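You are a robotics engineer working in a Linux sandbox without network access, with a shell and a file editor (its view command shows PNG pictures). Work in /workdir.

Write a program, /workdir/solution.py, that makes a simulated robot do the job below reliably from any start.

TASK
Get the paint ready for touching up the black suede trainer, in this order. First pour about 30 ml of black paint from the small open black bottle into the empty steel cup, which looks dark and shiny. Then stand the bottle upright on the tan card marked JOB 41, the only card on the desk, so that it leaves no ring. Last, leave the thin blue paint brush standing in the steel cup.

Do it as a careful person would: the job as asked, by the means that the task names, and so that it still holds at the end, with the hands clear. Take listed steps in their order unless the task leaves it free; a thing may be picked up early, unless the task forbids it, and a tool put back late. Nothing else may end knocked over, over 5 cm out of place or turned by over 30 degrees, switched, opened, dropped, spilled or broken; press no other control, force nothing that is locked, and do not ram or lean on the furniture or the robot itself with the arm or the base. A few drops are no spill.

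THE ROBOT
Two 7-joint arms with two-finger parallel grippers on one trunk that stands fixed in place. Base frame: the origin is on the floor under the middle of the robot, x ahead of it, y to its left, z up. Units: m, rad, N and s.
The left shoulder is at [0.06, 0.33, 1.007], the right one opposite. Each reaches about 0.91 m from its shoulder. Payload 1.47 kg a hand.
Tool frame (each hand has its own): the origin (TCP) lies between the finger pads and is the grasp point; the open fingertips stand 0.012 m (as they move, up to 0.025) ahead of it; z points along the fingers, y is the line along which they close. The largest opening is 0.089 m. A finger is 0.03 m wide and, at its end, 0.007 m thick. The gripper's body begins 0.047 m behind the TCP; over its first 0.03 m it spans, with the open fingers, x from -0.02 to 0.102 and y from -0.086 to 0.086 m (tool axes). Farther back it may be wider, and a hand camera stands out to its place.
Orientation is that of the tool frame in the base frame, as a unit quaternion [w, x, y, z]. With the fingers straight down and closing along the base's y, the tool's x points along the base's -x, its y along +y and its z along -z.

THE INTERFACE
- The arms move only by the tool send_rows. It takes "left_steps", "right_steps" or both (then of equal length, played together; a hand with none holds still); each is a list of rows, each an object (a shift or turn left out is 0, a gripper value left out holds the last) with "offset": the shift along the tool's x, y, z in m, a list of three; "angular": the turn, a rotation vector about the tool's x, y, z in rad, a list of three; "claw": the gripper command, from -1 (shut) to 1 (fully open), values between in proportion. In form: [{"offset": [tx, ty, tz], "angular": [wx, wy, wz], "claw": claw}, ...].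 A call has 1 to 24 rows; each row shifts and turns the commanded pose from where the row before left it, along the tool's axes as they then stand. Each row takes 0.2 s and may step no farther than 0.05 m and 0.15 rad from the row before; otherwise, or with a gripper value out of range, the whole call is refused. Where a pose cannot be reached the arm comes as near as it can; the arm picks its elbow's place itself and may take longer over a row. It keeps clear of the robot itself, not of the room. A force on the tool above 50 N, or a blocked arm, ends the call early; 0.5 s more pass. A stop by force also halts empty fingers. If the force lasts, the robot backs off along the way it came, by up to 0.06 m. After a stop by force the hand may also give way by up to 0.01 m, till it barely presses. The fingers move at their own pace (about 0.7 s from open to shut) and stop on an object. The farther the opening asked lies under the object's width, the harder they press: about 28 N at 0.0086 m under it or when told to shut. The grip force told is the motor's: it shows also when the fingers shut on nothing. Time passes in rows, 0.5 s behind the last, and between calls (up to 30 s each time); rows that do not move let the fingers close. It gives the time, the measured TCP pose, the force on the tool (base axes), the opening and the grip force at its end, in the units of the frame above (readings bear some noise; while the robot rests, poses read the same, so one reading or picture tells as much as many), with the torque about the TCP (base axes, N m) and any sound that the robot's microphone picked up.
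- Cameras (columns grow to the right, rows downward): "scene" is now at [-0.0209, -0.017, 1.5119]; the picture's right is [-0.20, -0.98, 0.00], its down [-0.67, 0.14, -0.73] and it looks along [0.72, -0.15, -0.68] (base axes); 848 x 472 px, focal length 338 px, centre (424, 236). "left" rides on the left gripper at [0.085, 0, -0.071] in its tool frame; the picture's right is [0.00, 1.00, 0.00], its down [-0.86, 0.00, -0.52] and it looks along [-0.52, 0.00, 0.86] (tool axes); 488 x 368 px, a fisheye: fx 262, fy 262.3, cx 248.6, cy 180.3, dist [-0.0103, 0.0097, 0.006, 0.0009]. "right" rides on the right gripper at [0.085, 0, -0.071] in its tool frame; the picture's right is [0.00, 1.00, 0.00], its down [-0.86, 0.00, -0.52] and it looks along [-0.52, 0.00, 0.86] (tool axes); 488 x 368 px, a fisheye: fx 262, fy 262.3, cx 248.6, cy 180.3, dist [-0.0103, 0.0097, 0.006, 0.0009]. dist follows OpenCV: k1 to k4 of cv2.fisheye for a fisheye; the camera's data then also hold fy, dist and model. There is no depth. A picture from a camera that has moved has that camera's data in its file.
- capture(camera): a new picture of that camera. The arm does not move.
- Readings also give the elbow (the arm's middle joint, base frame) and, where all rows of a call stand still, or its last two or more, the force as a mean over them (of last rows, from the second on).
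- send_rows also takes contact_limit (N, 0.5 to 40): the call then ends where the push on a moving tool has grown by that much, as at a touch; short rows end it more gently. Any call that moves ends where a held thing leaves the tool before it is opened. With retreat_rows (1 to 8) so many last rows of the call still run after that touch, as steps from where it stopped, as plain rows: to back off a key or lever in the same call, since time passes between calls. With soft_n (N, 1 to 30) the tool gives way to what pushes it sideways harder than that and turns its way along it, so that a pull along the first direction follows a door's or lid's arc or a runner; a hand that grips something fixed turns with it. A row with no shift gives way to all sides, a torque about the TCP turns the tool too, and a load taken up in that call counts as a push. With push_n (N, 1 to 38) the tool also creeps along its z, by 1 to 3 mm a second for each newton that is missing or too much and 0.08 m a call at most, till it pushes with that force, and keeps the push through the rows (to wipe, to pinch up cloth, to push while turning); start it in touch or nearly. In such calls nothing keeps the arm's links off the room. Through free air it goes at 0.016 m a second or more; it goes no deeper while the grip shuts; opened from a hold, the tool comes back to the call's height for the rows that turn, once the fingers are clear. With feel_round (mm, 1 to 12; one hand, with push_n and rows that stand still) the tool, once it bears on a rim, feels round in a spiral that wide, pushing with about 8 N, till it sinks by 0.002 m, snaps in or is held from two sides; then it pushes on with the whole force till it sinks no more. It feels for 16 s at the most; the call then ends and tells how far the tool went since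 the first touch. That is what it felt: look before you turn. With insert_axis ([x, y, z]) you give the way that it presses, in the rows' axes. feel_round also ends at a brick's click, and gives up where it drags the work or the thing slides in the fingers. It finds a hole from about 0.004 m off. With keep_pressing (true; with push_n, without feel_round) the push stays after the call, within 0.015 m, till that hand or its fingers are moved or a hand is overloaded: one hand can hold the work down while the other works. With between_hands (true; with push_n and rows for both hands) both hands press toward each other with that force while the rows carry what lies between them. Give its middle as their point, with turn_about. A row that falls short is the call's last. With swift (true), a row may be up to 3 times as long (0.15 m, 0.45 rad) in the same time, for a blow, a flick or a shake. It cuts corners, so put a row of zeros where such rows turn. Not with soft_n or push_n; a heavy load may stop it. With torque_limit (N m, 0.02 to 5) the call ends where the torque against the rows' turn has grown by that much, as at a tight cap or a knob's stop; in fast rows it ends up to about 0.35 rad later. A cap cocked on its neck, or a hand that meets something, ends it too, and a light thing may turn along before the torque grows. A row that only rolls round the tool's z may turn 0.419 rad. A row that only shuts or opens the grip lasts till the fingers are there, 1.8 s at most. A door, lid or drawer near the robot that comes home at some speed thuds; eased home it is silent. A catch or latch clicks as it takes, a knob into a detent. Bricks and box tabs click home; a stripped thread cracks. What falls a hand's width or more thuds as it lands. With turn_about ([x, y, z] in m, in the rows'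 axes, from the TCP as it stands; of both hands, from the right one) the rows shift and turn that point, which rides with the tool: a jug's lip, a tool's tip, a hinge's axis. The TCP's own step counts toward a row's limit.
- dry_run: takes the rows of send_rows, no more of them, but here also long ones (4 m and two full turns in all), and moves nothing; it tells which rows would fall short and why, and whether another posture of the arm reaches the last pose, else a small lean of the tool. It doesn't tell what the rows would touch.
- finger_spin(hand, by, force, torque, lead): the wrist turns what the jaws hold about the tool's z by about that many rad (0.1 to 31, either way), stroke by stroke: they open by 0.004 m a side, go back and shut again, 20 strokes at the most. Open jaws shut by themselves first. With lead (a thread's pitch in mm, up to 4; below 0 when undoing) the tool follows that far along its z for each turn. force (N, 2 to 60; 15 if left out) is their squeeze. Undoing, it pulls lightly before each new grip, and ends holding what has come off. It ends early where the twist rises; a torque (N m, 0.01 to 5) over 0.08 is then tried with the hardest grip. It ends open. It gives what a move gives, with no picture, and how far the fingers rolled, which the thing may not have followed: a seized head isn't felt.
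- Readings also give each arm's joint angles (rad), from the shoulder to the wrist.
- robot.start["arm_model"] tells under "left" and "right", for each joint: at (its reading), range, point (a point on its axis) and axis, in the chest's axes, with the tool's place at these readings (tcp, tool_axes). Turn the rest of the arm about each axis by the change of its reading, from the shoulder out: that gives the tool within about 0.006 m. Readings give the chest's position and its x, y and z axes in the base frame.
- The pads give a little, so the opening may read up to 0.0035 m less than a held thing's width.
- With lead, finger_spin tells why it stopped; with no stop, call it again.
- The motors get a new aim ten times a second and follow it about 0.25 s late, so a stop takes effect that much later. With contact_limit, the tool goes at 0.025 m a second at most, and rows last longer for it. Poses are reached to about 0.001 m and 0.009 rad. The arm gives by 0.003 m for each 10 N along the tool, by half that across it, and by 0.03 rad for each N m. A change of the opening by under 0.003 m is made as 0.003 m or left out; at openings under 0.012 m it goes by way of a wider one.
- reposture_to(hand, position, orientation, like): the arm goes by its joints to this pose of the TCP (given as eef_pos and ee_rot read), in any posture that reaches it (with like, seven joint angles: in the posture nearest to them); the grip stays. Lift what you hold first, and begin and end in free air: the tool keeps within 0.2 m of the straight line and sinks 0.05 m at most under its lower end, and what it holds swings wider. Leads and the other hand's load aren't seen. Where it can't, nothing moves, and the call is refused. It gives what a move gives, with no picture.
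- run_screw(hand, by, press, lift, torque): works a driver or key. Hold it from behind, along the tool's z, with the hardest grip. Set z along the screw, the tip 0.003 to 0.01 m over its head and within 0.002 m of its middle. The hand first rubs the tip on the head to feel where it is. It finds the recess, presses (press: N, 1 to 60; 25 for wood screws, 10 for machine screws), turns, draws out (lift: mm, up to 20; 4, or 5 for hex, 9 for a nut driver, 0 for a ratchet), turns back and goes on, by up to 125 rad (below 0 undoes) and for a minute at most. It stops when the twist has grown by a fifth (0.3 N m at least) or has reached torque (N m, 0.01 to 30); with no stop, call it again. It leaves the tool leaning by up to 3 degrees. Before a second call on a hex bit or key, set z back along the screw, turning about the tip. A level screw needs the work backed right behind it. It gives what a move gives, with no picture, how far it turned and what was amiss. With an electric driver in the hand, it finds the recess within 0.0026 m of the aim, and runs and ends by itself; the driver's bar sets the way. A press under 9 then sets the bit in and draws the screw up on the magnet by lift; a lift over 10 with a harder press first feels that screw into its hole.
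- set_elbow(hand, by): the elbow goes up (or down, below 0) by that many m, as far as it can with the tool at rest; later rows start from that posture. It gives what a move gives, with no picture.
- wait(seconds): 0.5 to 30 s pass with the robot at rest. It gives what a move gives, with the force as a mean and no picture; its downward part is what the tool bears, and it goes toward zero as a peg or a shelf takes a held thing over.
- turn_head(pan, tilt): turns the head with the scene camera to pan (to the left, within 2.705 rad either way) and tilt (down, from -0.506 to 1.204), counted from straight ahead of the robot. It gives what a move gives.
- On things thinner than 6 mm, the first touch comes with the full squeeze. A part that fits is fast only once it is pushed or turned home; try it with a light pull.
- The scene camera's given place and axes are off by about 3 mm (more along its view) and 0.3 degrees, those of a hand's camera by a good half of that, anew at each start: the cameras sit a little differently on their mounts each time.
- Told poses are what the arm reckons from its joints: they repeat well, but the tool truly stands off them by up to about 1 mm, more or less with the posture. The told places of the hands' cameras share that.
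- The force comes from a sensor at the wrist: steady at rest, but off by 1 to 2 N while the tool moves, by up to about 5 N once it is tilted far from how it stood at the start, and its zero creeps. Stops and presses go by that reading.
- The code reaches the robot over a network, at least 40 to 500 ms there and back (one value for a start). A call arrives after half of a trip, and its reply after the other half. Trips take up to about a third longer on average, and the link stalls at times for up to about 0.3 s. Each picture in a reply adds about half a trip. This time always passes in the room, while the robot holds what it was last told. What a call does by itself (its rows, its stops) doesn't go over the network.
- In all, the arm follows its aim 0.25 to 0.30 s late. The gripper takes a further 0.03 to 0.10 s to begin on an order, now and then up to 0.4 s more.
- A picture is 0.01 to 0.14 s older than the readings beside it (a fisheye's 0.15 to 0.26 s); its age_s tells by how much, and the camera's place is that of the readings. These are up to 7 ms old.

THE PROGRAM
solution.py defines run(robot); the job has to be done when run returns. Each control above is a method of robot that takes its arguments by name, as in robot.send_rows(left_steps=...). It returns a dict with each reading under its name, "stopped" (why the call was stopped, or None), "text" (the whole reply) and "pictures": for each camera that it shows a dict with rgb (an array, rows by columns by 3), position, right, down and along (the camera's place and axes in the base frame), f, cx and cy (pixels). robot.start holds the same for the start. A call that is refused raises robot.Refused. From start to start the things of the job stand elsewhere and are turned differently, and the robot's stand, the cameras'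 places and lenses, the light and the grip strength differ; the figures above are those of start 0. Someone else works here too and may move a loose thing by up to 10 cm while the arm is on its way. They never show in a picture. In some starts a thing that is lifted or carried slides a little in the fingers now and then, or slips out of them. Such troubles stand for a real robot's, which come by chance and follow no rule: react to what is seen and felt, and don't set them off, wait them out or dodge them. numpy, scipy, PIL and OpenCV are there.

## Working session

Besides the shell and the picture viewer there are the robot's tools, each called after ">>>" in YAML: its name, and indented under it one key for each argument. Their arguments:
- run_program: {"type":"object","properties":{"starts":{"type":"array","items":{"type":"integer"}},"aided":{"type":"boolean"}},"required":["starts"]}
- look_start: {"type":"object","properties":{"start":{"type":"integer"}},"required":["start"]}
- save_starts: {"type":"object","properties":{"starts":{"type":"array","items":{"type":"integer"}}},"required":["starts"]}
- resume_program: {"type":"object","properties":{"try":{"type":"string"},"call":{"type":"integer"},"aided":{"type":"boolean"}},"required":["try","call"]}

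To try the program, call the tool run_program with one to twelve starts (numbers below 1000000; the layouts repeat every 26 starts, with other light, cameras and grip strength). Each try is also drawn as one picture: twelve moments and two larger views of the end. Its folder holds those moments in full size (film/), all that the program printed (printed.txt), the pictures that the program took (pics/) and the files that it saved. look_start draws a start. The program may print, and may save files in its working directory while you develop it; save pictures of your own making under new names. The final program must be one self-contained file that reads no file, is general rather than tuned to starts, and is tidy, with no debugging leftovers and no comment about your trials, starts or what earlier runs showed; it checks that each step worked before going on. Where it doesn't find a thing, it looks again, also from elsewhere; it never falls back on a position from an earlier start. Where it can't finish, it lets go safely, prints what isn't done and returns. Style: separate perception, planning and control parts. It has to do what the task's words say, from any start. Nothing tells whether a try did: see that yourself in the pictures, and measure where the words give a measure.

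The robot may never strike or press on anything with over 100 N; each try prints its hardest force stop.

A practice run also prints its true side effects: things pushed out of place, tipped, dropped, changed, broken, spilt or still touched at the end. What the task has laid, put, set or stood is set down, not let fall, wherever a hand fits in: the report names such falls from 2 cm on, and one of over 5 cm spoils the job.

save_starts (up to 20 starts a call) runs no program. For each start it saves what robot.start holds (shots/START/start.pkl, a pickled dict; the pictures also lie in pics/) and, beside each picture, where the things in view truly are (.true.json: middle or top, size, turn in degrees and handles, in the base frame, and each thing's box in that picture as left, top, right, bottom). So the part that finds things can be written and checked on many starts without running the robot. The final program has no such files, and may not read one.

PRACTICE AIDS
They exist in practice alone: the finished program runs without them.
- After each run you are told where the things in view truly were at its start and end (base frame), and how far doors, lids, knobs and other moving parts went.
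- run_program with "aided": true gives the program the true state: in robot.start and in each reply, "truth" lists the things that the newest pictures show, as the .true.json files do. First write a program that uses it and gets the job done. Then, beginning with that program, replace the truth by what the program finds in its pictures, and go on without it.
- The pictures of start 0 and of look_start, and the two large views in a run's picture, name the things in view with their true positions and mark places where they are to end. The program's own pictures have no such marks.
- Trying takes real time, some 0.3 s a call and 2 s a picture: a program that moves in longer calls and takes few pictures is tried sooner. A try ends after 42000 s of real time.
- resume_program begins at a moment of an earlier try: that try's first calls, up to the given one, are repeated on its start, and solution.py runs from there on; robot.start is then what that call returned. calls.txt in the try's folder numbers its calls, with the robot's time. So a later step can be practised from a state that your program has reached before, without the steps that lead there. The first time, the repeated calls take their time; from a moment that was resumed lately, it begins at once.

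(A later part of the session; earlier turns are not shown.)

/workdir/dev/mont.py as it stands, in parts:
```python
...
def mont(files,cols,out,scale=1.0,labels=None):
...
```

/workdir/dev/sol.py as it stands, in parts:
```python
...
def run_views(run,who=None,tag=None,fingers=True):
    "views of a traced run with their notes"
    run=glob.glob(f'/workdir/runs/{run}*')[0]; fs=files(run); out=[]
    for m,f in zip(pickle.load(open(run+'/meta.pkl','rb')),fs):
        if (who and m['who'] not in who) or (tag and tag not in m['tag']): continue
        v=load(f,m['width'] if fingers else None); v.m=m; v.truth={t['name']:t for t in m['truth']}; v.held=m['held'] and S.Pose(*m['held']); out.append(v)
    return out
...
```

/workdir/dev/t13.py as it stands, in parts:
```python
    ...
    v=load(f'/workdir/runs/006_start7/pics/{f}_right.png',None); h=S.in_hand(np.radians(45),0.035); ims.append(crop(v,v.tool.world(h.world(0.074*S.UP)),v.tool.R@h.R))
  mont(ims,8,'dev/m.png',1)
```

```bash
cd /workdir; cat runs/010_start2/log.txt | cut -c1-230 | sed -n 40,260p
```

```text
   find_brush Brush(butt=array([0.6846, 0.166 , 0.7092]), way=array([ 0.0816,  0.9967, -0.    ]))
82.4 l send_rows p[0.3801 0.451  1.0981] w0.0700 F[0.91, -0.33, -0.26] q[ 0.04 -0.95 -0.32  2.56 -0.29  0.98  0.07] 
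   ranked (30, 55, 2.86)
  DRY True {'stopped': None, 'every row is in reach': ''}
87.4 l send_rows p[0.8016 0.4437 0.9772] w0.0700 F[1.5, -1.3, 0.1] q[ 0.09  0.56 -0.23  1.66  0.58  0.07 -0.46] 
90.2 l send_rows p[0.8024 0.4423 0.8296] w0.0700 F[1.7, -1.2, -0.5] q[-0.21  0.85  0.19  1.65  0.55 -0.26 -0.6 ] 
  VIEW 21 left pick_bottle  black paint bottle[0.8, 0.441, 0.737]t0 steel cup[0.506, -0.225, 0.746]t0 paint brush[0.689, 0.254, 0.712]t22
   find_ring [0.8005 0.4423 0.6992]
92.6 l send_rows p[0.8001 0.4424 0.819 ] w0.0700 F[1.7, -1.4, -0.5] q[-0.23  0.87  0.21  1.65  0.53 -0.29 -0.6 ] 
96.8 l send_rows p[0.801  0.4416 0.7415] w0.0700 F[1.8, -1.5, -0.6] q[-0.28  1.08  0.28  1.56  0.43 -0.4  -0.58] 
  VIEW 22 left pick_bottle  black paint bottle[0.8, 0.441, 0.737]t0 steel cup[0.506, -0.225, 0.746]t0 paint brush[0.689, 0.254, 0.712]t22
   refit_bottle [ -1.5   0.6 -42.2]
99.2 l send_rows p[0.8008 0.4419 0.742 ] w0.0472 F[1.71, -1.3, -0.55] q[-0.28  1.07  0.28  1.56  0.43 -0.39 -0.58] 
  VIEW 23 left pick_bottle  black paint bottle[0.8, 0.442, 0.737]t0 steel cup[0.506, -0.225, 0.746]t0 paint brush[0.689, 0.254, 0.712]t22
   refit_bottle [ -1.8   0.9 -42.7]
103.1 l send_rows p[0.8003 0.4422 0.7555] w0.0472 F[1.6, -1.4, -1.3] q[-0.26  1.04  0.26  1.58  0.45 -0.38 -0.58] 
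107.6 l send_rows p[0.7996 0.4411 0.8992] w0.0468 F[1.7, -1.6, -1.6] q[-0.09  0.68  0.02  1.7   0.57 -0.13 -0.53] 
   ranked (10, 21, 4.71)
   ranked (13, 33, 3.71)
   ranked (10, 21, 4.74)
   ranked (21, 33, 4.26)
   ranked (12, 21, 4.82)
   ranked (25, 33, 4.35)
   ranked (11, 21, 4.99)
   ranked (17, 33, 3.7)
   ranked (12, 21, 5.0)
   ranked (28, 33, 4.25)
   ranked (11, 21, 4.87)
   ranked (25, 33, 4.25)
   ranked (11, 21, 4.95)
   ranked (30, 33, 4.9)
   ranked (12, 21, 5.0)
   ranked (27, 33, 4.27)
   ranked (10, 21, 4.74)
  DRY True 
113.1 l send_rows p[0.577  0.1999 0.8972] w0.0468 F[1.2, -1.0, -1.5] q[-1.24  0.62  1.36  2.54 -0.09 -0.2  -0.78] 
117.5 l send_rows p[ 0.3551 -0.0436  0.8998] w0.0464 F[-0.3, -0.7, -1.7] q[-0.92  0.82  1.54  2.63 -0.29  0.07 -0.92] 
  VIEW 24 left check_grip  black paint bottle[0.355, -0.041, 0.895]t1 steel cup[0.506, -0.225, 0.746]t0 paint brush[0.689, 0.254, 0.712]t22
   refit_bottle [ -2.4  -0.7 -43.6]
122.4 l send_rows p[ 0.356  -0.043   0.7573] w0.0460 F[-0.1, -0.5, -1.6] q[-0.51  1.01  0.99  2.56 -0.37 -0.23 -1.12] 
125.7 l send_rows p[ 0.3565 -0.0434  0.7463] w0.0460 F[0.3, -0.2, -0.7] q[-0.48  1.03  0.96  2.54 -0.38 -0.25 -1.14] stopped in row 12 (left hand): the force on the tool changed by as much as was asked; the commanded pose now lies
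127.2 l wait p[ 0.3564 -0.0435  0.7463] w0.0460 F[0.25, -0.31, -0.98] q[-0.48  1.03  0.96  2.54 -0.38 -0.25 -1.14] 
128.7 l send_rows p[ 0.3564 -0.0435  0.7463] w0.0704 F[0.06, -0.5, -1.07] q[-0.48  1.03  0.96  2.54 -0.38 -0.25 -1.14] 
131.9 l send_rows p[ 0.356  -0.0432  0.8289] w0.0704 F[0.1, -0.6, -0.8] q[-0.7   0.88  1.24  2.61 -0.35 -0.09 -1.  ] 
133.9 l send_rows p[ 0.3559 -0.043   0.9391] w0.0704 F[0.1, -0.5, -1.3] q[-1.02  0.83  1.69  2.6  -0.31  0.19 -0.82] 
136.3 l send_rows p[0.3209 0.0006 1.1   ] w0.0704 F[-0.1, -0.9, -1.1] q[-1.4   0.99  2.27  2.51 -0.24  0.66 -0.61] 
140.1 l reposture_to p[0.3797 0.4499 1.1004] w0.0704 F[1.2, -0.9, 0.0] q[-0.34 -0.89 -0.06  2.56  0.06  0.96 -0.21] 
   ranked (99, 169, 2.2)
   ranked (90, 105, 4.95)
   ranked (105, 169, 2.24)
   ranked (105, 105, 4.98)
   ranked (105, 169, 2.28)
   ranked (105, 105, 4.99)
143.4 r send_rows p[ 0.3798 -0.4503  1.0993] w0.0700 F[-0.38, 0.02, 0.27] q[ 0.12 -0.97 -0.36  2.55 -0.36  1.01  0.14] 
   ranked (18, 33, 7.67)
  DRY True 
149.1 r send_rows p[ 0.3561 -0.0403  0.9779] w0.0700 F[0.0, 0.1, 0.3] q[ 1.92 -0.95 -1.33  2.38 -0.12  0.92 -1.35] 
151.9 r send_rows p[ 0.3561 -0.0406  0.83  ] w0.0700 F[0.0, -0.1, 0.1] q[ 2.14 -0.99 -1.77  2.47 -0.25  0.61 -1.53] 
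  VIEW 25 right pick_bottle  black paint bottle[0.356, -0.042, 0.737]t0 steel cup[0.506, -0.225, 0.746]t0 paint brush[0.689, 0.254, 0.712]t22
   find_ring [ 0.3572 -0.0448  0.6992]
154.3 r send_rows p[ 0.3573 -0.0444  0.8195] w0.0700 F[-0.1, -0.2, 0.2] q[ 2.14 -1.   -1.8   2.48 -0.26  0.6  -1.55] 
158.4 r send_rows p[ 0.3581 -0.0447  0.7409] w0.0700 F[0.0, -0.1, 0.3] q[ 2.31 -1.09 -2.05  2.42 -0.35  0.47 -1.62] 
  VIEW 26 right pick_bottle  black paint bottle[0.356, -0.042, 0.737]t0 steel cup[0.506, -0.225, 0.746]t0 paint brush[0.689, 0.254, 0.712]t22
   refit_bottle [ -0.4   0.9 -40.5]
160.9 r send_rows p[ 0.3579 -0.0448  0.741 ] w0.0468 F[-0.03, -0.16, 0.32] q[ 2.31 -1.09 -2.05  2.42 -0.35  0.47 -1.62] 
  VIEW 27 right pick_bottle  black paint bottle[0.356, -0.042, 0.737]t0 steel cup[0.506, -0.225, 0.746]t0 paint brush[0.689, 0.254, 0.712]t22
   refit_bottle [ -0.2   0.9 -40.7]
165.0 r send_rows p[ 0.3567 -0.0453  0.7562] w0.0468 F[-0.3, -0.1, -0.4] q[ 2.27 -1.07 -2.    2.44 -0.34  0.49 -1.61] 
169.4 r send_rows p[ 0.3575 -0.0461  0.8993] w0.0468 F[0.3, -0.3, -0.8] q[ 1.99 -0.98 -1.54  2.46 -0.2   0.77 -1.45] 
   ranked (7, 20, 4.11)
  DRY True 
175.0 r send_rows p[ 0.4332 -0.3199  0.8992] w0.0468 F[-0.1, -0.2, -0.6] q[ 0.87 -0.92 -1.33  2.85 -0.21  0.36 -1.17] 
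  VIEW 28 right views_around  black paint bottle[0.434, -0.319, 0.882]t0 steel cup[0.506, -0.225, 0.746]t0 paint brush[0.689, 0.254, 0.712]t22
   find_ring [ 0.5058 -0.2254  0.6992]
  VIEW 29 right check_grip  black paint bottle[0.434, -0.319, 0.882]t0 steel cup[0.506, -0.225, 0.746]t0 paint brush[0.689, 0.254, 0.712]t22
   refit_bottle None
   ranked (50, 169, 1.3)
  DRY True 
POUR [43.2059 30.    ] [0.083  0.083  0.083  0.0824 0.0813 0.0796 0.0771 0.0714 0.0552 0.0525 0.0501 0.0484 0.0461 0.0431 0.0395 0.035  0.0297 0.0221 0.0175 0.0155 0.0135]
179.6 r send_rows p[ 0.4988 -0.2457  0.8997] w0.0468 F[-0.2, 0.0, -0.5] q[ 1.35 -0.65 -1.4   2.79 -0.04 -0.08 -0.91] 
183.8 r send_rows p[ 0.4825 -0.2954  0.8577] w0.0468 F[0.2, 0.0, -0.5] q[ 0.57 -0.15 -0.54  2.68 -0.58  0.25 -0.33] 
187.6 r wait p[ 0.4824 -0.2955  0.8578] w0.0468 F[0.06, -0.12, -0.56] q[ 0.57 -0.15 -0.54  2.68 -0.58  0.25 -0.33] 
  VIEW 30 right measure 0 over black paint bottle[0.48, -0.305, 0.845]t40 steel cup[0.506, -0.225, 0.746]t0 paint brush[0.689, 0.254, 0.712]t22
190.7 r send_rows p[ 0.4707 -0.2894  0.8578] w0.0468 F[-0.2, 0.0, -0.7] q[ 0.89 -0.27 -0.92  2.81 -0.18  0.05 -0.72] 
194.5 r wait p[ 0.471  -0.2895  0.8579] w0.0468 F[-0.26, -0.11, -0.68] q[ 0.89 -0.27 -0.92  2.81 -0.18  0.05 -0.72] 
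  VIEW 31 right measure 0 near black paint bottle[0.47, -0.296, 0.842]t25 steel cup[0.506, -0.225, 0.746]t0 paint brush[0.689, 0.254, 0.712]t22
198.1 r send_rows p[ 0.4552 -0.2725  0.8554] w0.0468 F[-0.1, -0.1, -0.5] q[ 1.27 -0.73 -1.54  2.93 -0.14 -0.17 -1.01] 
199.9 r wait p[ 0.4552 -0.2726  0.8554] w0.0468 F[-0.16, -0.05, -0.54] q[ 1.27 -0.73 -1.54  2.93 -0.14 -0.17 -1.01] 
  VIEW 32 right measure 0 up1 black paint bottle[0.456, -0.272, 0.838]t0 steel cup[0.506, -0.225, 0.746]t0 paint brush[0.689, 0.254, 0.712]t22
206.2 r wait p[ 0.4552 -0.2726  0.8554] w0.0468 F[-0.24, -0.11, -0.53] q[ 1.27 -0.73 -1.54  2.93 -0.14 -0.17 -1.01] 
  VIEW 33 right measure 0 up6 black paint bottle[0.456, -0.272, 0.838]t0 steel cup[0.506, -0.225, 0.746]t0 paint brush[0.689, 0.254, 0.712]t22
212.1 r send_rows p[ 0.4932 -0.2635  0.8355] w0.0464 F[-0.1, 0.1, -0.7] q[ 0.85  0.03 -0.61  2.51 -0.78  0.48 -0.03] 
213.8 r wait p[ 0.4933 -0.264   0.8361] w0.0464 F[-0.21, -0.28, -0.6] q[ 0.85  0.03 -0.61  2.51 -0.78  0.49 -0.03] 
216.6 r wait p[ 0.4933 -0.264   0.8361] w0.0464 F[-0.21, -0.27, -0.6] q[ 0.85  0.03 -0.61  2.51 -0.78  0.49 -0.03] 
221.2 r send_rows p[ 0.4936 -0.2641  0.836 ] w0.0464 F[-0.2, -0.1, -0.7] q[ 0.9   0.13 -0.55  2.4  -0.78  0.73 -0.01] 
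224.0 r wait p[ 0.4936 -0.2643  0.836 ] w0.0464 F[-0.07, -0.03, -0.73] q[ 0.9   0.12 -0.55  2.4  -0.78  0.73 -0.01] 
  VIEW 34 right pour 68 t2 black paint bottle[0.489, -0.279, 0.83]t65 steel cup[0.506, -0.225, 0.746]t0 paint brush[0.689, 0.254, 0.712]t22
229.2 r wait p[ 0.4936 -0.2643  0.836 ] w0.0464 F[-0.11, 0.0, -0.72] q[ 0.9   0.12 -0.55  2.4  -0.78  0.73 -0.01] 
  VIEW 35 right pour 68 t6 black paint bottle[0.489, -0.279, 0.83]t65 steel cup[0.506, -0.225, 0.746]t0 paint brush[0.689, 0.254, 0.712]t22
232.8 r send_rows p[ 0.4928 -0.2641  0.8353] w0.0464 F[-0.3, -0.3, -0.9] q[ 0.83  0.03 -0.6   2.5  -0.77  0.49 -0.04] 
234.0 r wait p[ 0.4929 -0.2639  0.8354] w0.0464 F[-0.28, -0.21, -0.74] q[ 0.83  0.03 -0.6   2.5  -0.77  0.49 -0.04] 
236.8 r wait p[ 0.4929 -0.2639  0.8354] w0.0464 F[-0.24, -0.19, -0.72] q[ 0.83  0.03 -0.6   2.5  -0.77  0.49 -0.04] 
239.4 r send_rows p[ 0.494  -0.2627  0.8328] w0.0464 F[0.0, -0.4, -0.9] q[ 0.76 -0.01 -0.65  2.63 -0.57  0.17 -0.24] 
241.9 r send_rows p[ 0.4823 -0.2948  0.859 ] w0.0464 F[0.0, 0.1, -1.0] q[ 0.7  -0.17 -0.68  2.67 -0.63  0.27 -0.3 ] 
245.6 r wait p[ 0.4824 -0.2951  0.8588] w0.0464 F[0.01, 0.0, -1.0] q[ 0.7  -0.17 -0.68  2.67 -0.63  0.27 -0.3 ] 
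  VIEW 36 right measure 68 over black paint bottle[0.479, -0.306, 0.846]t37 steel cup[0.506, -0.225, 0.746]t0 paint brush[0.689, 0.254, 0.712]t22
248.7 r send_rows p[ 0.4711 -0.2891  0.8572] w0.0464 F[-0.1, 0.0, -0.6] q[ 0.94 -0.28 -1.    2.8  -0.34  0.04 -0.61] 
252.5 r wait p[ 0.4712 -0.2893  0.8573] w0.0464 F[-0.03, -0.09, -0.56] q[ 0.94 -0.28 -1.    2.8  -0.34  0.04 -0.61] 
  VIEW 37 right measure 68 near black paint bottle[0.469, -0.296, 0.842]t22 steel cup[0.506, -0.225, 0.746]t0 paint brush[0.689, 0.254, 0.712]t22
256.1 r send_rows p[ 0.4544 -0.273   0.8552] w0.0464 F[0.0, -0.3, -0.5] q[ 1.27 -0.72 -1.59  2.92 -0.31 -0.16 -0.9 ] 
257.9 r wait p[ 0.4544 -0.2729  0.8553] w0.0464 F[0.02, -0.42, -0.54] q[ 1.27 -0.72 -1.59  2.92 -0.31 -0.16 -0.9 ] 
  VIEW 38 right measure 68 up1 black paint bottle[0.454, -0.273, 0.837]t4 steel cup[0.506, -0.225, 0.746]t0 paint brush[0.689, 0.254, 0.712]t22
264.1 r wait p[ 0.4544 -0.2729  0.8553] w0.0464 F[0.0, -0.46, -0.53] q[ 1.27 -0.72 -1.59  2.92 -0.31 -0.16 -0.9 ] 
  VIEW 39 right measure 68 up6 black paint bottle[0.454, -0.273, 0.837]t4 steel cup[0.506, -0.225, 0.746]t0 paint brush[0.689, 0.254, 0.712]t22
270.0 r send_rows p[ 0.4942 -0.2644  0.8353] w0.0464 F[-0.1, -0.3, -0.8] q[ 1.02  0.04 -0.78  2.5  -0.74  0.49 -0.06] 
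271.8 r wait p[ 0.4941 -0.2646  0.8353] w0.0464 F[-0.11, -0.29, -0.75] q[ 1.02  0.04 -0.78  2.5  -0.75  0.48 -0.06] 
274.6 r wait p[ 0.4941 -0.2646  0.8353] w0.0464 F[-0.12, -0.3, -0.75] q[ 1.02  0.04 -0.78  2.5  -0.75  0.48 -0.06] 
278.6 r send_rows p[ 0.4935 -0.2641  0.8368] w0.0464 F[-0.1, -0.4, -0.7] q[ 1.06  0.12 -0.73  2.42 -0.76  0.67 -0.03] 
282.6 r send_rows p[ 0.4935 -0.263   0.8347] w0.0464 F[-0.2, -0.1, -0.8] q[ 1.09  0.23 -0.69  2.33 -0.73  0.83 -0.05] 
285.4 r wait p[ 0.4935 -0.2632  0.8346] w0.0464 F[-0.13, -0.07, -0.67] q[ 1.09  0.23 -0.69  2.33 -0.73  0.83 -0.05] 
  VIEW 40 right pour 76 t2 black paint bottle[0.488, -0.28, 0.831]t71 steel cup[0.506, -0.225, 0.746]t0 paint brush[0.689, 0.254, 0.712]t22
290.6 r wait p[ 0.4935 -0.2632  0.8346] w0.0464 F[-0.13, -0.05, -0.66] q[ 1.09  0.23 -0.69  2.33 -0.73  0.83 -0.05] 
  VIEW 41 right pour 76 t6 black paint bottle[0.488, -0.28, 0.831]t71 steel cup[0.506, -0.225, 0.746]t0 paint brush[0.689, 0.254, 0.712]t22
295.1 r send_rows p[ 0.4936 -0.2639  0.8359] w0.0464 F[-0.1, 0.1, -0.7] q[ 1.    0.04 -0.76  2.5  -0.77  0.49 -0.04] 
296.4 r wait p[ 0.4937 -0.2636  0.836 ] w0.0464 F[-0.14, 0.16, -0.63] q[ 1.    0.04 -0.76  2.5  -0.77  0.49 -0.04] 
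299.1 r wait p[ 0.4937 -0.2636  0.836 ] w0.0464 F[-0.1, 0.18, -0.61] q[ 1.    0.04 -0.76  2.5  -0.77  0.49 -0.04] 
301.8 r send_rows p[ 0.4936 -0.2624  0.8321] w0.0464 F[-0.3, 0.0, -0.5] q[ 0.92 -0.01 -0.81  2.63 -0.59  0.17 -0.22] 
304.2 r send_rows p[ 0.4822 -0.295   0.8585] w0.0464 F[-0.1, 0.1, -0.4] q[ 0.85 -0.19 -0.82  2.66 -0.7   0.29 -0.26] 
308.0 r wait p[ 0.4825 -0.2948  0.8586] w0.0464 F[-0.04, 0.0, -0.39] q[ 0.85 -0.19 -0.82  2.66 -0.7   0.29 -0.26] 
  VIEW 42 right measure 76 over black paint bottle[0.479, -0.306, 0.845]t35 steel cup[0.506, -0.225, 0.746]t0 paint brush[0.689, 0.254, 0.712]t22
311.0 r send_rows p[ 0.4707 -0.2897  0.8573] w0.0464 F[-0.1, -0.5, -0.5] q[ 1.   -0.3  -1.1   2.79 -0.5   0.06 -0.49] 
314.8 r wait p[ 0.4709 -0.29    0.8574] w0.0464 F[-0.1, -0.36, -0.44] q[ 1.   -0.3  -1.1   2.79 -0.5   0.06 -0.49] 
  VIEW 43 right measure 76 near black paint bottle[0.469, -0.297, 0.841]t20 steel cup[0.506, -0.225, 0.746]t0 paint brush[0.689, 0.254, 0.712]t22
318.5 r send_rows p[ 0.4547 -0.2731  0.8559] w0.0464 F[-0.2, -0.2, -0.5] q[ 1.28 -0.7  -1.64  2.92 -0.48 -0.18 -0.76] 
320.3 r wait p[ 0.4549 -0.2732  0.856 ] w0.0464 F[-0.28, -0.15, -0.43] q[ 1.28 -0.7  -1.64  2.91 -0.48 -0.18 -0.76] 
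  VIEW 44 right measure 76 up1 black paint bottle[0.455, -0.273, 0.838]t6 steel cup[0.506, -0.225, 0.746]t0 paint brush[0.689, 0.254, 0.712]t22
326.5 r wait p[ 0.4549 -0.2732  0.856 ] w0.0464 F[-0.25, -0.14, -0.41] q[ 1.28 -0.7  -1.64  2.91 -0.48 -0.18 -0.76] 
  VIEW 45 right measure 76 up6 black paint bottle[0.455, -0.273, 0.838]t6 steel cup[0.506, -0.225, 0.746]t0 paint brush[0.689, 0.254, 0.712]t22
332.4 r send_rows p[ 0.4933 -0.2634  0.8356] w0.0464 F[-0.1, 0.0, -0.4] q[ 1.16  0.04 -0.93  2.51 -0.72  0.48 -0.08] 
334.1 r wait p[ 0.4932 -0.2633  0.8354] w0.0464 F[-0.16, 0.05, -0.53] q[ 1.16  0.04 -0.93  2.51 -0.72  0.48 -0.08] 
336.9 r wait p[ 0.4932 -0.2633  0.8354] w0.0464 F[-0.19, 0.04, -0.56] q[ 1.16  0.04 -0.93  2.51 -0.72  0.48 -0.08] 
341.6 r send_rows p[ 0.4936 -0.2639  0.8368] w0.0464 F[-0.4, 0.1, -0.6] q[ 1.21  0.16 -0.86  2.4  -0.72  0.7  -0.06] 
346.2 r send_rows p[ 0.4938 -0.2622  0.8314] w0.0464 F[-0.4, 0.0, -0.8] q[ 1.26  0.35 -0.83  2.28 -0.66  0.87 -0.1 ] 
349.0 r wait p[ 0.4938 -0.262   0.8313] w0.0464 F[-0.34, 0.1, -0.75] q[ 1.26  0.35 -0.83  2.28 -0.66  0.87 -0.1 ] 
  VIEW 46 right pour 82 t2 black paint bottle[0.489, -0.279, 0.829]t77 steel cup[0.506, -0.225, 0.746]t0 paint brush[0.689, 0.254, 0.712]t22
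354.2 r wait p[ 0.4938 -0.262   0.8313] w0.0464 F[-0.3, 0.11, -0.75] q[ 1.26  0.35 -0.83  2.28 -0.66  0.87 -0.1 ] 
  VIEW 47 right pour 82 t6 black paint bottle[0.489, -0.279, 0.829]t77 steel cup[0.506, -0.225, 0.746]t0 paint brush[0.689, 0.254, 0.712]t22
359.3 r send_rows p[ 0.4932 -0.2649  0.8352] w0.0464 F[0.0, 0.2, -0.4] q[ 1.16  0.04 -0.93  2.51 -0.76  0.48 -0.04] 
360.6 r wait p[ 0.4933 -0.2646  0.8353] w0.0464 F[-0.13, 0.13, -0.4] q[ 1.17  0.04 -0.93  2.51 -0.76  0.48 -0.04] 
363.4 r wait p[ 0.4933 -0.2646  0.8353] w0.0464 F[-0.13, 0.13, -0.4] q[ 1.17  0.04 -0.93  2.51 -0.76  0.48 -0.04] 
366.0 r send_rows p[ 0.4944 -0.2618  0.8327] w0.0464 F[0.0, -0.2, -0.4] q[ 1.09 -0.01 -0.98  2.63 -0.57  0.17 -0.24] 
368.4 r send_rows p[ 0.4819 -0.2955  0.8586] w0.0464 F[-0.4, -0.2, -1.0] q[ 0.96 -0.21 -0.95  2.65 -0.79  0.32 -0.18] 
372.2 r wait p[ 0.4818 -0.2956  0.859 ] w0.0464 F[-0.17, -0.04, -0.62] q[ 0.96 -0.22 -0.95  2.65 -0.8   0.32 -0.18] 
  VIEW 48 right measure 82 over black paint bottle[0.479, -0.307, 0.845]t35 steel cup[0.506, -0.225, 0.746]t0 paint brush[0.689, 0.254, 0.712]t22
375.2 r send_rows p[ 0.4709 -0.2894  0.8569] w0.0464 F[-0.1, -0.1, -0.4] q[ 1.08 -0.34 -1.21  2.77 -0.71  0.09 -0.32] 
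379.0 r wait p[ 0.4709 -0.2894  0.8569] w0.0464 F[0.03, -0.06, -0.36] q[ 1.08 -0.34 -1.21  2.77 -0.71  0.09 -0.32] 
  VIEW 49 right measure 82 near black paint bottle[0.469, -0.297, 0.841]t20 steel cup[0.506, -0.225, 0.746]t0 paint brush[0.689, 0.254, 0.712]t22
382.7 r send_rows p[ 0.4558 -0.2726  0.8555] w0.0464 F[-0.2, -0.1, -0.4] q[ 1.31 -0.7  -1.72  2.88 -0.71 -0.18 -0.58] 
384.4 r wait p[ 0.4559 -0.2726  0.8556] w0.0464 F[-0.14, -0.09, -0.4] q[ 1.31 -0.7  -1.72  2.88 -0.71 -0.18 -0.58] 
  VIEW 50 right measure 82 up1 black paint bottle[0.456, -0.273, 0.837]t6 steel cup[0.506, -0.225, 0.746]t0 paint brush[0.689, 0.254, 0.712]t22
390.7 r wait p[ 0.4559 -0.2726  0.8556] w0.0464 F[-0.1, -0.1, -0.38] q[ 1.31 -0.7  -1.72  2.88 -0.71 -0.18 -0.58] 
  VIEW 51 right measure 82 up6 black paint bottle[0.456, -0.273, 0.837]t6 steel cup[0.506, -0.225, 0.746]t0 paint brush[0.689, 0.254, 0.712]t22
393.5 r send_rows p[ 0.4551 -0.273   0.9   ] w0.0464 F[0.1, -0.2, -0.4] q[ 1.08 -0.8  -1.44  2.88 -0.72  0.02 -0.5 ] 
   ranked (14, 20, 4.23)
  DRY True 
397.3 r send_rows p[ 0.6703 -0.2935  0.8981] w0.0464 F[-0.1, 0.2, -0.7] q[ 2.13 -0.59 -2.15  2.24 -0.35 -0.13 -0.39] 
  VIEW 52 right views_around  black paint bottle[0.669, -0.293, 0.878]t9 steel cup[0.506, -0.225, 0.746]t0 paint brush[0.689, 0.254, 0.712]t22
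   find_card Card(centre=array([ 0.774 , -0.234 ,  0.7012]), heading=np.float64(2.0943951023931953))
  VIEW 53 right check_grip  black paint bottle[0.669, -0.293, 0.878]t9 steel cup[0.506, -0.225, 0.746]t0 paint brush[0.689, 0.254, 0.712]t22
   refit_bottle None
   ranked (45, 105, 4.86)
  DRY True 
401.5 r send_rows p[ 0.7719 -0.2336  0.9007] w0.0464 F[-0.2, 0.1, -0.5] q[ 2.37 -0.97 -2.12  1.69 -0.42  0.26 -0.62] 
405.3 r send_rows p[ 0.7743 -0.2348  0.7825] w0.0464 F[0.0, -0.3, -0.2] q[ 2.46 -1.18 -2.26  1.64 -0.5   0.09 -0.67] 
  VIEW 54 right stand_on_card  black paint bottle[0.774, -0.235, 0.762]t9 steel cup[0.506, -0.225, 0.746]t0 paint brush[0.689, 0.254, 0.712]t22
   find_card None
408.5 r send_rows p[ 0.7727 -0.2344  0.9013] w0.0464 F[0.2, 0.0, -0.5] q[ 2.37 -0.97 -2.11  1.7  -0.45  0.26 -0.59] 
   ranked (10, 20, 4.96)
  DRY True 
411.4 r send_rows p[ 0.6676 -0.2896  0.8986] w0.0464 F[-0.1, -0.1, 0.0] q[ 2.12 -0.6  -2.14  2.25 -0.41 -0.13 -0.34] 
  VIEW 55 right views_around  black paint bottle[0.666, -0.29, 0.877]t11 steel cup[0.506, -0.225, 0.746]t0 paint brush[0.689, 0.254, 0.712]t22
   find_card Card(centre=array([ 0.774 , -0.234 ,  0.7012]), heading=np.float64(2.0943951023931953))
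  VIEW 56 right check_grip  black paint bottle[0.666, -0.29, 0.877]t11 steel cup[0.506, -0.225, 0.746]t0 paint brush[0.689, 0.254, 0.712]t22
   refit_bottle None
   ranked (45, 105, 4.86)
  DRY True 
415.5 r send_rows p[ 0.7733 -0.2343  0.9014] w0.0464 F[0.1, -0.2, -0.2] q[ 2.37 -0.98 -2.11  1.69 -0.47  0.26 -0.58] 
419.3 r send_rows p[ 0.7733 -0.235   0.7818] w0.0464 F[-0.1, 0.1, -0.1] q[ 2.46 -1.19 -2.25  1.64 -0.55  0.1  -0.64] 
  VIEW 57 right stand_on_card  black paint bottle[0.772, -0.236, 0.76]t11 steel cup[0.506, -0.225, 0.746]t0 paint brush[0.689, 0.254, 0.712]t22
   find_card None
422.6 r send_rows p[ 0.7731 -0.234   0.9018] w0.0464 F[-0.1, -0.2, -0.4] q[ 2.36 -0.98 -2.1   1.69 -0.49  0.27 -0.56] 
   ranked (9, 20, 4.96)
  DRY True 
425.5 r send_rows p[ 0.6673 -0.29    0.8982] w0.0464 F[-0.2, -0.1, -0.5] q[ 2.13 -0.59 -2.16  2.25 -0.45 -0.14 -0.3 ] 
  VIEW 58 right views_around  black paint bottle[0.666, -0.29, 0.877]t11 steel cup[0.506, -0.225, 0.746]t0 paint brush[0.689, 0.254, 0.712]t22
   find_card Card(centre=array([ 0.776 , -0.236 ,  0.7012]), heading=np.float64(2.0943951023931953))
  VIEW 59 right check_grip  black paint bottle[0.666, -0.29, 0.877]t11 steel cup[0.506, -0.225, 0.746]t0 paint brush[0.689, 0.254, 0.712]t22
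   refit_bottle None
   ranked (45, 105, 4.86)
  DRY True 
429.6 r send_rows p[ 0.7753 -0.2364  0.9013] w0.0464 F[-0.2, -0.5, -0.3] q[ 2.37 -0.99 -2.11  1.68 -0.47  0.26 -0.58] 
433.4 r send_rows p[ 0.775  -0.2365  0.7818] w0.0460 F[-0.1, -0.2, -0.3] q[ 2.45 -1.2  -2.25  1.63 -0.55  0.1  -0.64] 
  VIEW 60 right stand_on_card  black paint bottle[0.772, -0.238, 0.756]t16 steel cup[0.506, -0.225, 0.746]t0 paint brush[0.689, 0.254, 0.712]t22
   find_card None
436.6 r send_rows p[ 0.7756 -0.2362  0.9017] w0.0460 F[-0.2, -0.3, -0.5] q[ 2.36 -0.99 -2.1   1.67 -0.49  0.28 -0.57] 
   ranked (9, 20, 4.96)
  DRY True 
439.5 r send_rows p[ 0.6693 -0.2907  0.8993] w0.0460 F[0.0, 0.0, 0.0] q[ 2.13 -0.59 -2.16  2.24 -0.46 -0.13 -0.29] 
  VIEW 61 right views_around  black paint bottle[0.665, -0.292, 0.872]t18 steel cup[0.506, -0.225, 0.746]t0 paint brush[0.689, 0.254, 0.712]t22
   find_card Card(centre=array([ 0.776 , -0.236 ,  0.7012]), heading=np.float64(2.0943951023931953))
  VIEW 62 right check_grip  black paint bottle[0.665, -0.292, 0.872]t18 steel cup[0.506, -0.225, 0.746]t0 paint brush[0.689, 0.254, 0.712]t22
   refit_bottle None
   ranked (45, 105, 4.86)
  DRY True 
443.7 r send_rows p[ 0.7756 -0.2362  0.9011] w0.0460 F[0.0, 0.1, -0.4] q[ 2.36 -1.   -2.1   1.67 -0.51  0.28 -0.55] 
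447.5 r send_rows p[ 0.7749 -0.2361  0.7818] w0.0460 F[-0.3, 0.0, -0.1] q[ 2.46 -1.19 -2.25  1.64 -0.55  0.09 -0.64] 
  VIEW 63 right stand_on_card  black paint bottle[0.771, -0.239, 0.754]t18 steel cup[0.506, -0.225, 0.746]t0 paint brush[0.689, 0.254, 0.712]t22
   find_card None
450.8 r send_rows p[ 0.7748 -0.2372  0.9016] w0.0460 F[0.1, -0.2, -0.4] q[ 2.35 -1.   -2.1   1.68 -0.49  0.27 -0.58] 
TROUBLE the card did not stay in place ['_run_code', '<module>', 'run', 'run', 'stand_on_card']
```

```bash
cd /workdir; cat dev/mp.py dev/t13.py dev/mont.py dev/why.py dev/fake.py dev/t10.py; ls runs/010_start2/pics | head -8; python3 - <<'P'
import sys; sys.path.insert(0,'dev')
from sol import *
vs=run_views('010_start2',fingers=False)
print([ (v.m['n'],v.name.split('/')[-1]) for v in vs[22:28]])
print(vs[26].truth['black paint bottle'])
ims=[]
for v in vs:
    if v.m['n'] in (27,28,33,39,52,61):
        im=(255*(v.rgb/255)**0.55).astype(np.uint8)[...,::-1].copy(); cv2.putText(im,str(v.m['n']),(5,20),0,0.7,(0,255,0),2); ims.append(im)
cv2.imwrite('dev/m.png',np.vstack([np.hstack(ims[:3]),np.hstack(ims[3:])]))
P
```

```text
import sys,glob; sys.path.insert(0,'dev')
from mont import *
run=glob.glob(f'runs/{sys.argv[1]}*')[0]; sel=eval('slice(%s)'%sys.argv[2].replace(':',',')) if ':' in sys.argv[2] else None
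fs=[f for f in sorted(glob.glob(run+'/pics/*.png'),key=lambda f:(int(f.split('/')[-1].split('_')[0]),f))]
fs=fs[sel] if sel else [fs[int(i)] for i in sys.argv[2].split(',')]
g=float(sys.argv[5]) if len(sys.argv)>5 else 1
ims=[(255*(cv2.imread(f)/255.)**g).astype(np.uint8) for f in fs]
mont(ims,int(sys.argv[3]),'dev/m.png',float(sys.argv[4]),[f.split('/')[-1] for f in fs])
import sys; sys.path.insert(0,'/workdir/dev')
from t9 import *
def crop(v,c,axes=np.eye(3),half=0.04,n=200,g=0.55):
    G=c+S.plane_grid([-half]*2,[half]*2,0.0,2*half/n)@axes.T; im,cl=v.sample(v.rgb,G); im=(255*(im/255)**g).astype(np.uint8)[...,::-1].copy(); im[~cl,2]=np.maximum(im[~cl,2],120); return im[::-1,::-1].copy()
if __name__=='__main__':
  ims=[]
  for s in [1,4,6,13,15]:
    V=views(f'runs/007_start{s}'); T=things(s)
    for k,(n,r) in enumerate([('black paint bottle',S.BOTTLE_MOUTH),('steel cup',S.CUP_RIM)]):
        c0=S.at_height(T[n]['centre'],0.7+r.height)
        if s==6 and k: c0[:2]=0.575,-0.232
        ims+=[crop(v,c0) for v in V[12+4*k:16+4*k]]
  for f in ['033','039','047','075','089','096','100']:
    v=load(f'/workdir/runs/006_start7/pics/{f}_right.png',None); h=S.in_hand(np.radians(45),0.035); ims.append(crop(v,v.tool.world(h.world(0.074*S.UP)),v.tool.R@h.R))
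  mont(ims,8,'dev/m.png',1)
import sys,cv2,numpy as np
def mont(files,cols,out,scale=1.0,labels=None):
    ims=[]
    for i,f in enumerate(files):
        im=cv2.imread(f) if isinstance(f,str) else f.copy()
        if scale!=1: im=cv2.resize(im,None,fx=scale,fy=scale,interpolation=cv2.INTER_AREA if scale<1 else cv2.INTER_CUBIC)
        if labels: cv2.putText(im,str(labels[i]),(3,14),0,0.5,(0,255,255),1,cv2.LINE_AA)
        ims.append(im)
    h=max(i.shape[0] for i in ims);w=max(i.shape[1] for i in ims)
    rows=(len(ims)+cols-1)//cols
    M=np.zeros((rows*h,cols*w,3),np.uint8)
    for i,im in enumerate(ims): M[i//cols*h:i//cols*h+im.shape[0],i%cols*w:i%cols*w+im.shape[1]]=im
    cv2.imwrite(out,M)
from fake import *
import re
src=open('/workdir/src/c_planning.py').read(); src=src[src.index('def ranked'):src.index('def fan')].replace('def ranked','def why')
src=src[:src.index('    miss, free, clear = np.max')]+'    return np.array(miss),np.array(free),np.array(clear)\n'
exec(src,S.__dict__)
def why(o,*a,n=6):
    m,f,c=S.why(o,*a); k=np.argsort(m.max(0)*300-np.minimum(f[1:].min(0),0.1)*5-np.minimum(c[1:].min(0),0.005)*30)[:n]
    for i in k: print('   ',i,o[i].detail,'miss',m[:,i].max().round(4),m[:,i].argmax(),'free',f[:,i].min().round(2),f[:,i].argmin(),'clear',c[:,i].min().round(4),c[:,i].argmin(),'of',len(m))
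"a map for any saved start, made from a surveyed one moved into that start's desk frame"
from sol import *; from tab import things; import pickle
def frame(T):
    b=T['paint brush']; a=np.radians(b['yaw']-131); R=np.array([[np.cos(a),-np.sin(a)],[np.sin(a),np.cos(a)]]); return R,np.array(b['centre'][:2])-R@[0.558,0.117]
def fake(s,src=20):
    D=S.DeskMap.__new__(S.DeskMap); D.__dict__=pickle.load(open(f'dev/desk{src}.pkl','rb')); T0=things(src); T=things(s)
    for n in ['black paint bottle','steel cup']: D.erase(np.array(T0[n]['centre']),0.04)
    R0,t0=frame(T0); R,t=frame(T); d=(D.grid[...,:2]-t)@R; c=D.cells(d@R0.T+t0)
    D.height=D.height[c]; D.seen=D.seen[c]; D.top=(d[...,0]>0.445)&(d[...,1]>-0.52)&(d[...,1]<0.0); D.z=0.7; D.grid[...,2]=0.7
    st=pickle.load(open(f'shots/{s}/start.pkl','rb')); C={h:S.Chain(st['arm_model'][h],np.array(st['chest position'])) for h in S.SIDES}
    P={k:S.at_height(T[n]['centre'],0.7) for k,n in dict(bottle='black paint bottle',cup='steel cup',card='job board').items()}
    b=T['paint brush']; w=S.level(np.radians(b['yaw'])); P['brush']=S.Brush(np.array(b['centre'])-0.0925*w,w)
    room=S.Room(D); room.track('cup',P['cup'],0.027,0.092); room.track('bottle',P['bottle'],0.024,0.074)
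    return D,room,C,P
import sys,time; sys.path.insert(0,'dev')
from fake import *
d=lambda a:int(round(np.degrees(a)))
for s in range(int(sys.argv[1]),26,2):
    t=time.time(); D,room,C,P=fake(s); out=f"{s} cup{P['cup'][:2]} "
    def start(h):
        r=S.rest_pose(S.SIDES[h]); return r,C[h].easy_posture(r.p[None],r.R[None])[0]
    o=S.ranked(S.bottle_pick_options(C['left'],P['bottle'],{np.radians(p):abs(p-50)/30 for p in (30,40,50,60)},0.042),C['left'],room,S.hand_spheres(0.07),start('left'),['bottle'])
    R=o[0].poses[-1].R; out+=f"pick {o[0].score:.1f} p{d(np.arcsin(-R[2,2]))} |"
    sp=next(S.free_spots(room,C.values(),[(P['card'],0.06)])); out+=f" spot{sp[:2].round(2)} |"
    for p in (35,45,50):
        held=S.in_hand(np.radians(p),0.042); sph=np.vstack([S.hand_spheres(0.048),S.bottle_spheres(held)])
        o=S.ranked(S.pour_options(C['right'],held,P['cup']),C['right'],room,sph,None,['bottle','cup'])
        c=S.ranked(S.bottle_stand_options(C['right'],held,P['card'],0.02*S.level(np.radians(things(s)['job board']['yaw']+90))),C['right'],room,sph,None,['bottle'])
        out+=f" p{p}:"+(f"{o[0].score:.1f} h{d(o[0].detail.heading-C['right'].facing(P['cup']))} a{d(o[0].detail.toward-o[0].detail.heading)} f{o[0].detail.rises[15]*1000:.0f}" if o else 'NONE')+(f" c{c[0].score:.1f}" if c else ' cNONE')
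    for h in C:
        o=S.ranked(S.brush_options(C[h],P['brush'],P['cup']),C[h],room,S.hand_spheres(0.022),start(h),['bottle'])
        out+=f" | {h[0]} "+(f"{o[0].score:.1f} s{o[0].detail[0]} l{d(o[0].detail[1])} r{d(o[0].detail[2])}" if o else 'NONE')
    print(out,f'{time.time()-t:.0f}s',flush=True)
000_left.json
000_left.png
000_right.json
000_right.png
000_scene.json
000_scene.png
002_left.json
002_left.png
[(25, '087_right.png'), (26, '090_right.png'), (27, '093_right.png'), (28, '099_right.png'), (29, '100_right.png'), (30, '106_right.png')]
{'name': 'black paint bottle', 'centre': [0.434, -0.319, 0.882], 'size': [0.048, 0.048, 0.074], 'yaw': 161.0, 'tilt': 0, 'foot_top_z': [0.845, 0.919]}
```

View /workdir/dev/m.png

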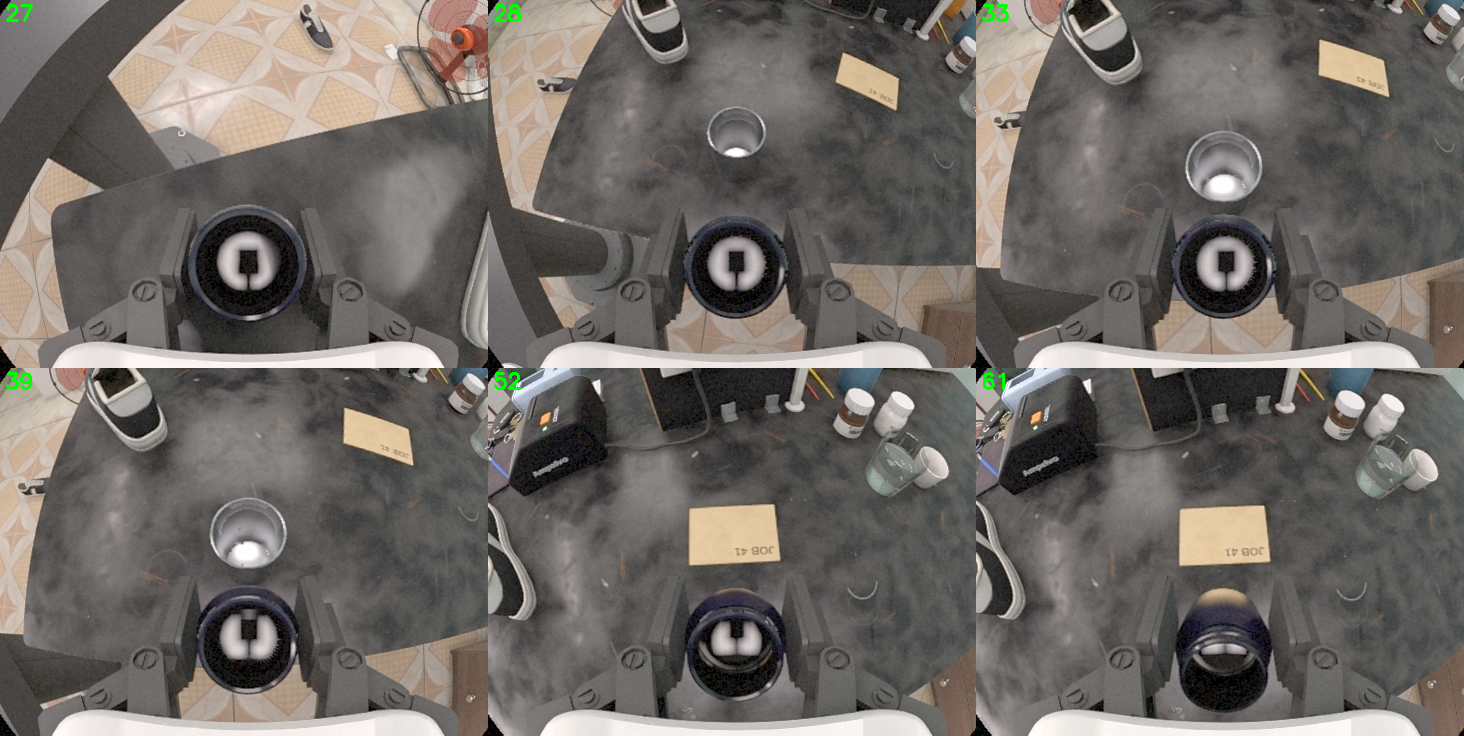

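```bash
cd /workdir; ls runs; python3 - <<'P'
import sys; sys.path.insert(0,'dev')
from sol import *
from mont import mont
ims=[];lab=[]
def add(v,l):
    im=(255*(v.rgb/255)**0.5).astype(np.uint8)[...,::-1][195:335,178:318].copy(); ims.append(im); lab.append(l)
for r in ['009_start0','010_start0','010_start2']:
    for v in run_views(r,fingers=False):
        if v.held is not None and v.m['n'] in (24,28,32,33,38,39,44,45,50,51) or v.m['n'] in (23,27): add(v,f"{r[-1]}:{v.m['n']}")
print(len(ims))
mont(ims[:24],6,'dev/m.png',1.8,lab)
P
```

```text
002_start1
004_start0
005_start0
006_start7
007_start1
007_start13
007_start15
007_start23
007_start4
007_start6
008_start13
008_start15
008_start17
008_start20
008_start22
008_start23
009_start0
010_start0
010_start2
16
```

View /workdir/dev/m.png

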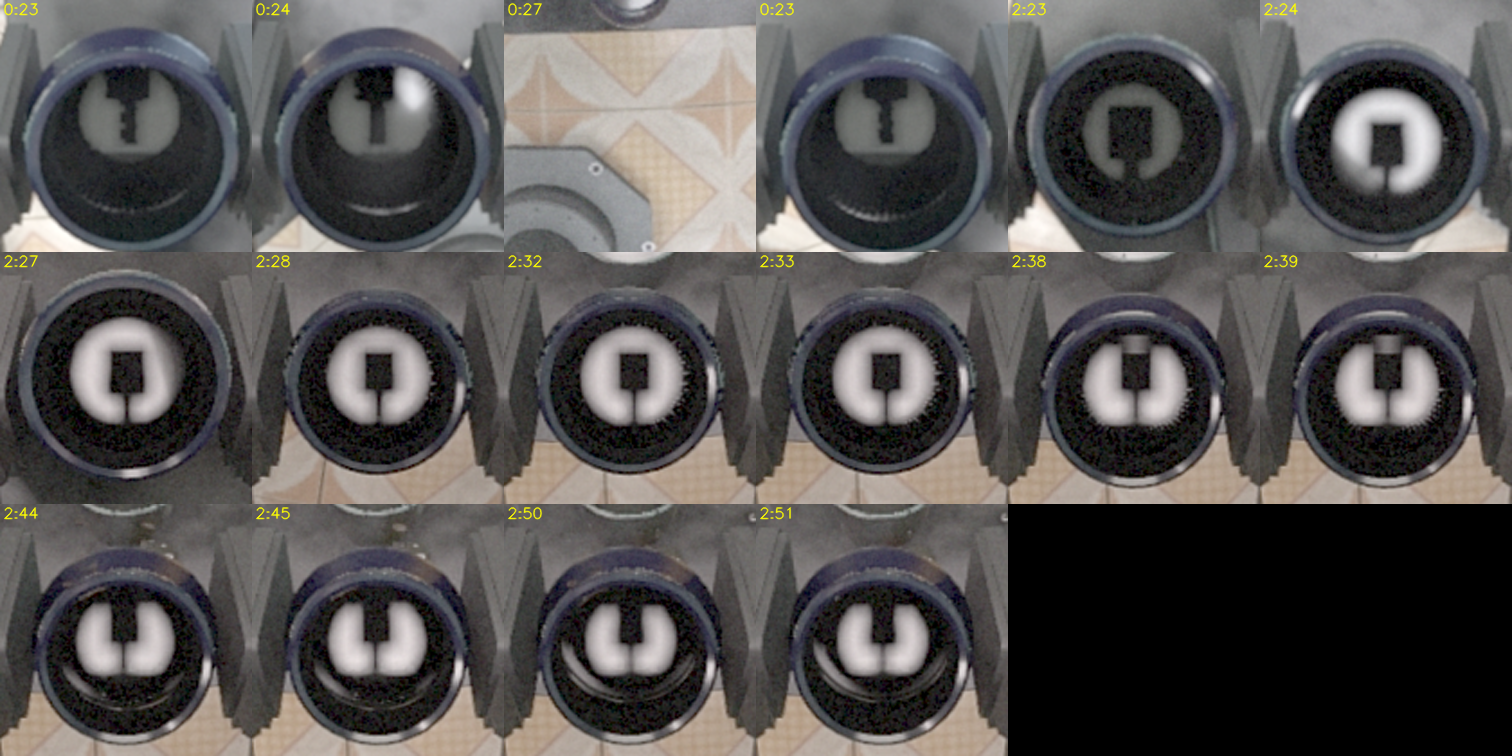

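```bash
cd /workdir; python3 -c "import matplotlib" 2>&1; python3 - <<'P'
import sys; sys.path.insert(0,'dev')
from sol import *
V={v.m['n']:v for v in run_views('010_start2',fingers=False)}
for n,row in [(22,268),(23,268),(24,275),(27,263),(28,263),(33,263),(39,268),(45,266),(51,266)]:
    g=V[n].rgb[row-3:row+4,:,1].mean(0)
    print(n,' '.join(f'{x:.0f}' for x in g[208:290]))
P
```

```text
Traceback (most recent call last):
  File "<string>", line 1, in <module>
    import matplotlib
ModuleNotFoundError: No module named 'matplotlib'
22 3 2 3 2 2 3 3 1 3 2 3 3 5 12 18 23 26 29 30 33 32 30 30 27 22 14 4 2 3 2 2 3 3 2 3 2 5 5 5 4 3 3 3 4 4 3 3 3 4 5 12 20 24 26 27 30 31 35 36 35 34 35 36 32 29 25 22 14 6 2 2 3 3 2 3 2 2 1 2 2 2 1
23 3 3 2 3 3 2 2 3 4 3 4 11 20 27 31 33 37 39 41 43 41 39 37 34 29 20 7 3 2 3 3 4 5 4 5 3 3 5 5 4 3 2 4 6 6 4 3 4 4 8 18 25 30 34 37 39 42 44 43 43 42 40 37 34 32 26 18 9 5 4 4 3 3 3 3 3 3 2 2 3 4 4
24 2 1 2 2 3 3 3 3 3 13 30 48 69 91 111 131 150 165 179 189 196 199 197 190 180 168 157 145 128 109 84 53 25 9 8 8 8 7 8 7 8 7 9 8 6 6 6 7 13 38 71 101 123 141 158 172 184 195 204 210 209 206 196 186 174 161 144 127 108 82 47 21 16 14 7 3 3 2 2 2 2 5
27 2 1 1 1 1 2 2 0 7 40 67 89 108 122 134 146 157 164 173 176 176 173 169 160 152 141 129 113 98 83 56 26 3 2 3 4 4 4 4 2 3 4 3 3 4 6 5 3 1 15 47 80 98 110 120 131 138 144 145 139 122 103 89 77 65 54 44 31 25 23 16 9 7 2 1 2 2 1 1 1 1 3
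28 2 1 3 2 2 0 2 2 3 2 6 22 50 70 86 98 108 119 128 139 148 153 153 153 146 138 128 118 107 95 82 67 46 11 3 5 5 4 3 5 6 5 5 4 3 5 4 8 33 58 78 90 102 115 124 134 142 149 150 151 145 136 127 119 108 97 83 68 52 28 7 0 0 2 0 2 3 4 3 3 4 2
33 3 5 4 2 2 2 3 3 3 2 3 5 17 54 74 92 105 118 130 141 150 159 164 165 166 162 151 141 132 120 107 92 78 60 22 4 1 4 6 6 5 5 3 4 4 4 4 4 2 6 33 65 84 99 112 123 133 145 152 159 158 150 143 133 123 109 96 81 63 34 17 10 5 2 1 2 2 3 5 5 3 4
39 3 4 4 2 3 3 1 3 3 3 4 15 45 72 90 104 118 131 141 152 161 168 169 169 163 155 146 136 124 110 97 81 59 21 6 6 7 7 6 7 6 5 3 5 4 5 6 5 15 50 76 93 106 117 130 140 150 159 168 167 160 154 145 132 119 108 93 76 55 25 10 6 3 2 1 1 3 3 4 4 4 3
45 2 3 5 3 2 4 4 4 4 3 2 4 18 51 78 100 115 130 142 153 163 174 179 172 162 152 142 128 111 94 79 50 11 1 5 4 3 4 5 3 5 4 5 4 1 4 30 72 92 106 123 136 147 158 169 178 181 174 165 155 144 130 114 99 80 51 23 3 1 2 2 2 1 1 1 1 3 3 4 4 7 10
51 4 3 4 3 1 1 1 3 3 3 2 3 3 3 5 29 59 82 99 117 128 139 151 162 167 166 158 148 136 122 107 91 73 42 14 1 3 4 5 5 4 3 2 2 2 2 9 33 72 92 109 121 134 145 153 160 163 160 149 135 123 111 96 81 55 25 4 1 3 2 1 0 1 1 1 1 3 3 5 5 7 10
```

```bash
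cd /workdir; python3 - <<'P'
import sys; sys.path.insert(0,'dev')
from sol import *
from mont import mont
ims=[];lab=[]
def add(v,l):
    g=(v.rgb[215:315,198:298].mean(2)/255)**2.2; top=np.percentile(g[20:80,20:80],97)
    ims.append(cv2.cvtColor((255*np.clip(g/top,0,1)).astype(np.uint8),cv2.COLOR_GRAY2BGR)); lab.append(l)
for r,ns in [('009_start0',(23,24)),('010_start2',(23,24,27,33,39,51))]:
    for v in run_views(r,fingers=False):
        if v.m['n'] in ns: add(v,f"{r[-1]}:{v.m['n']}")
mont(ims,4,'dev/m.png',3.6,lab)
P
```

```text
(no output)
```

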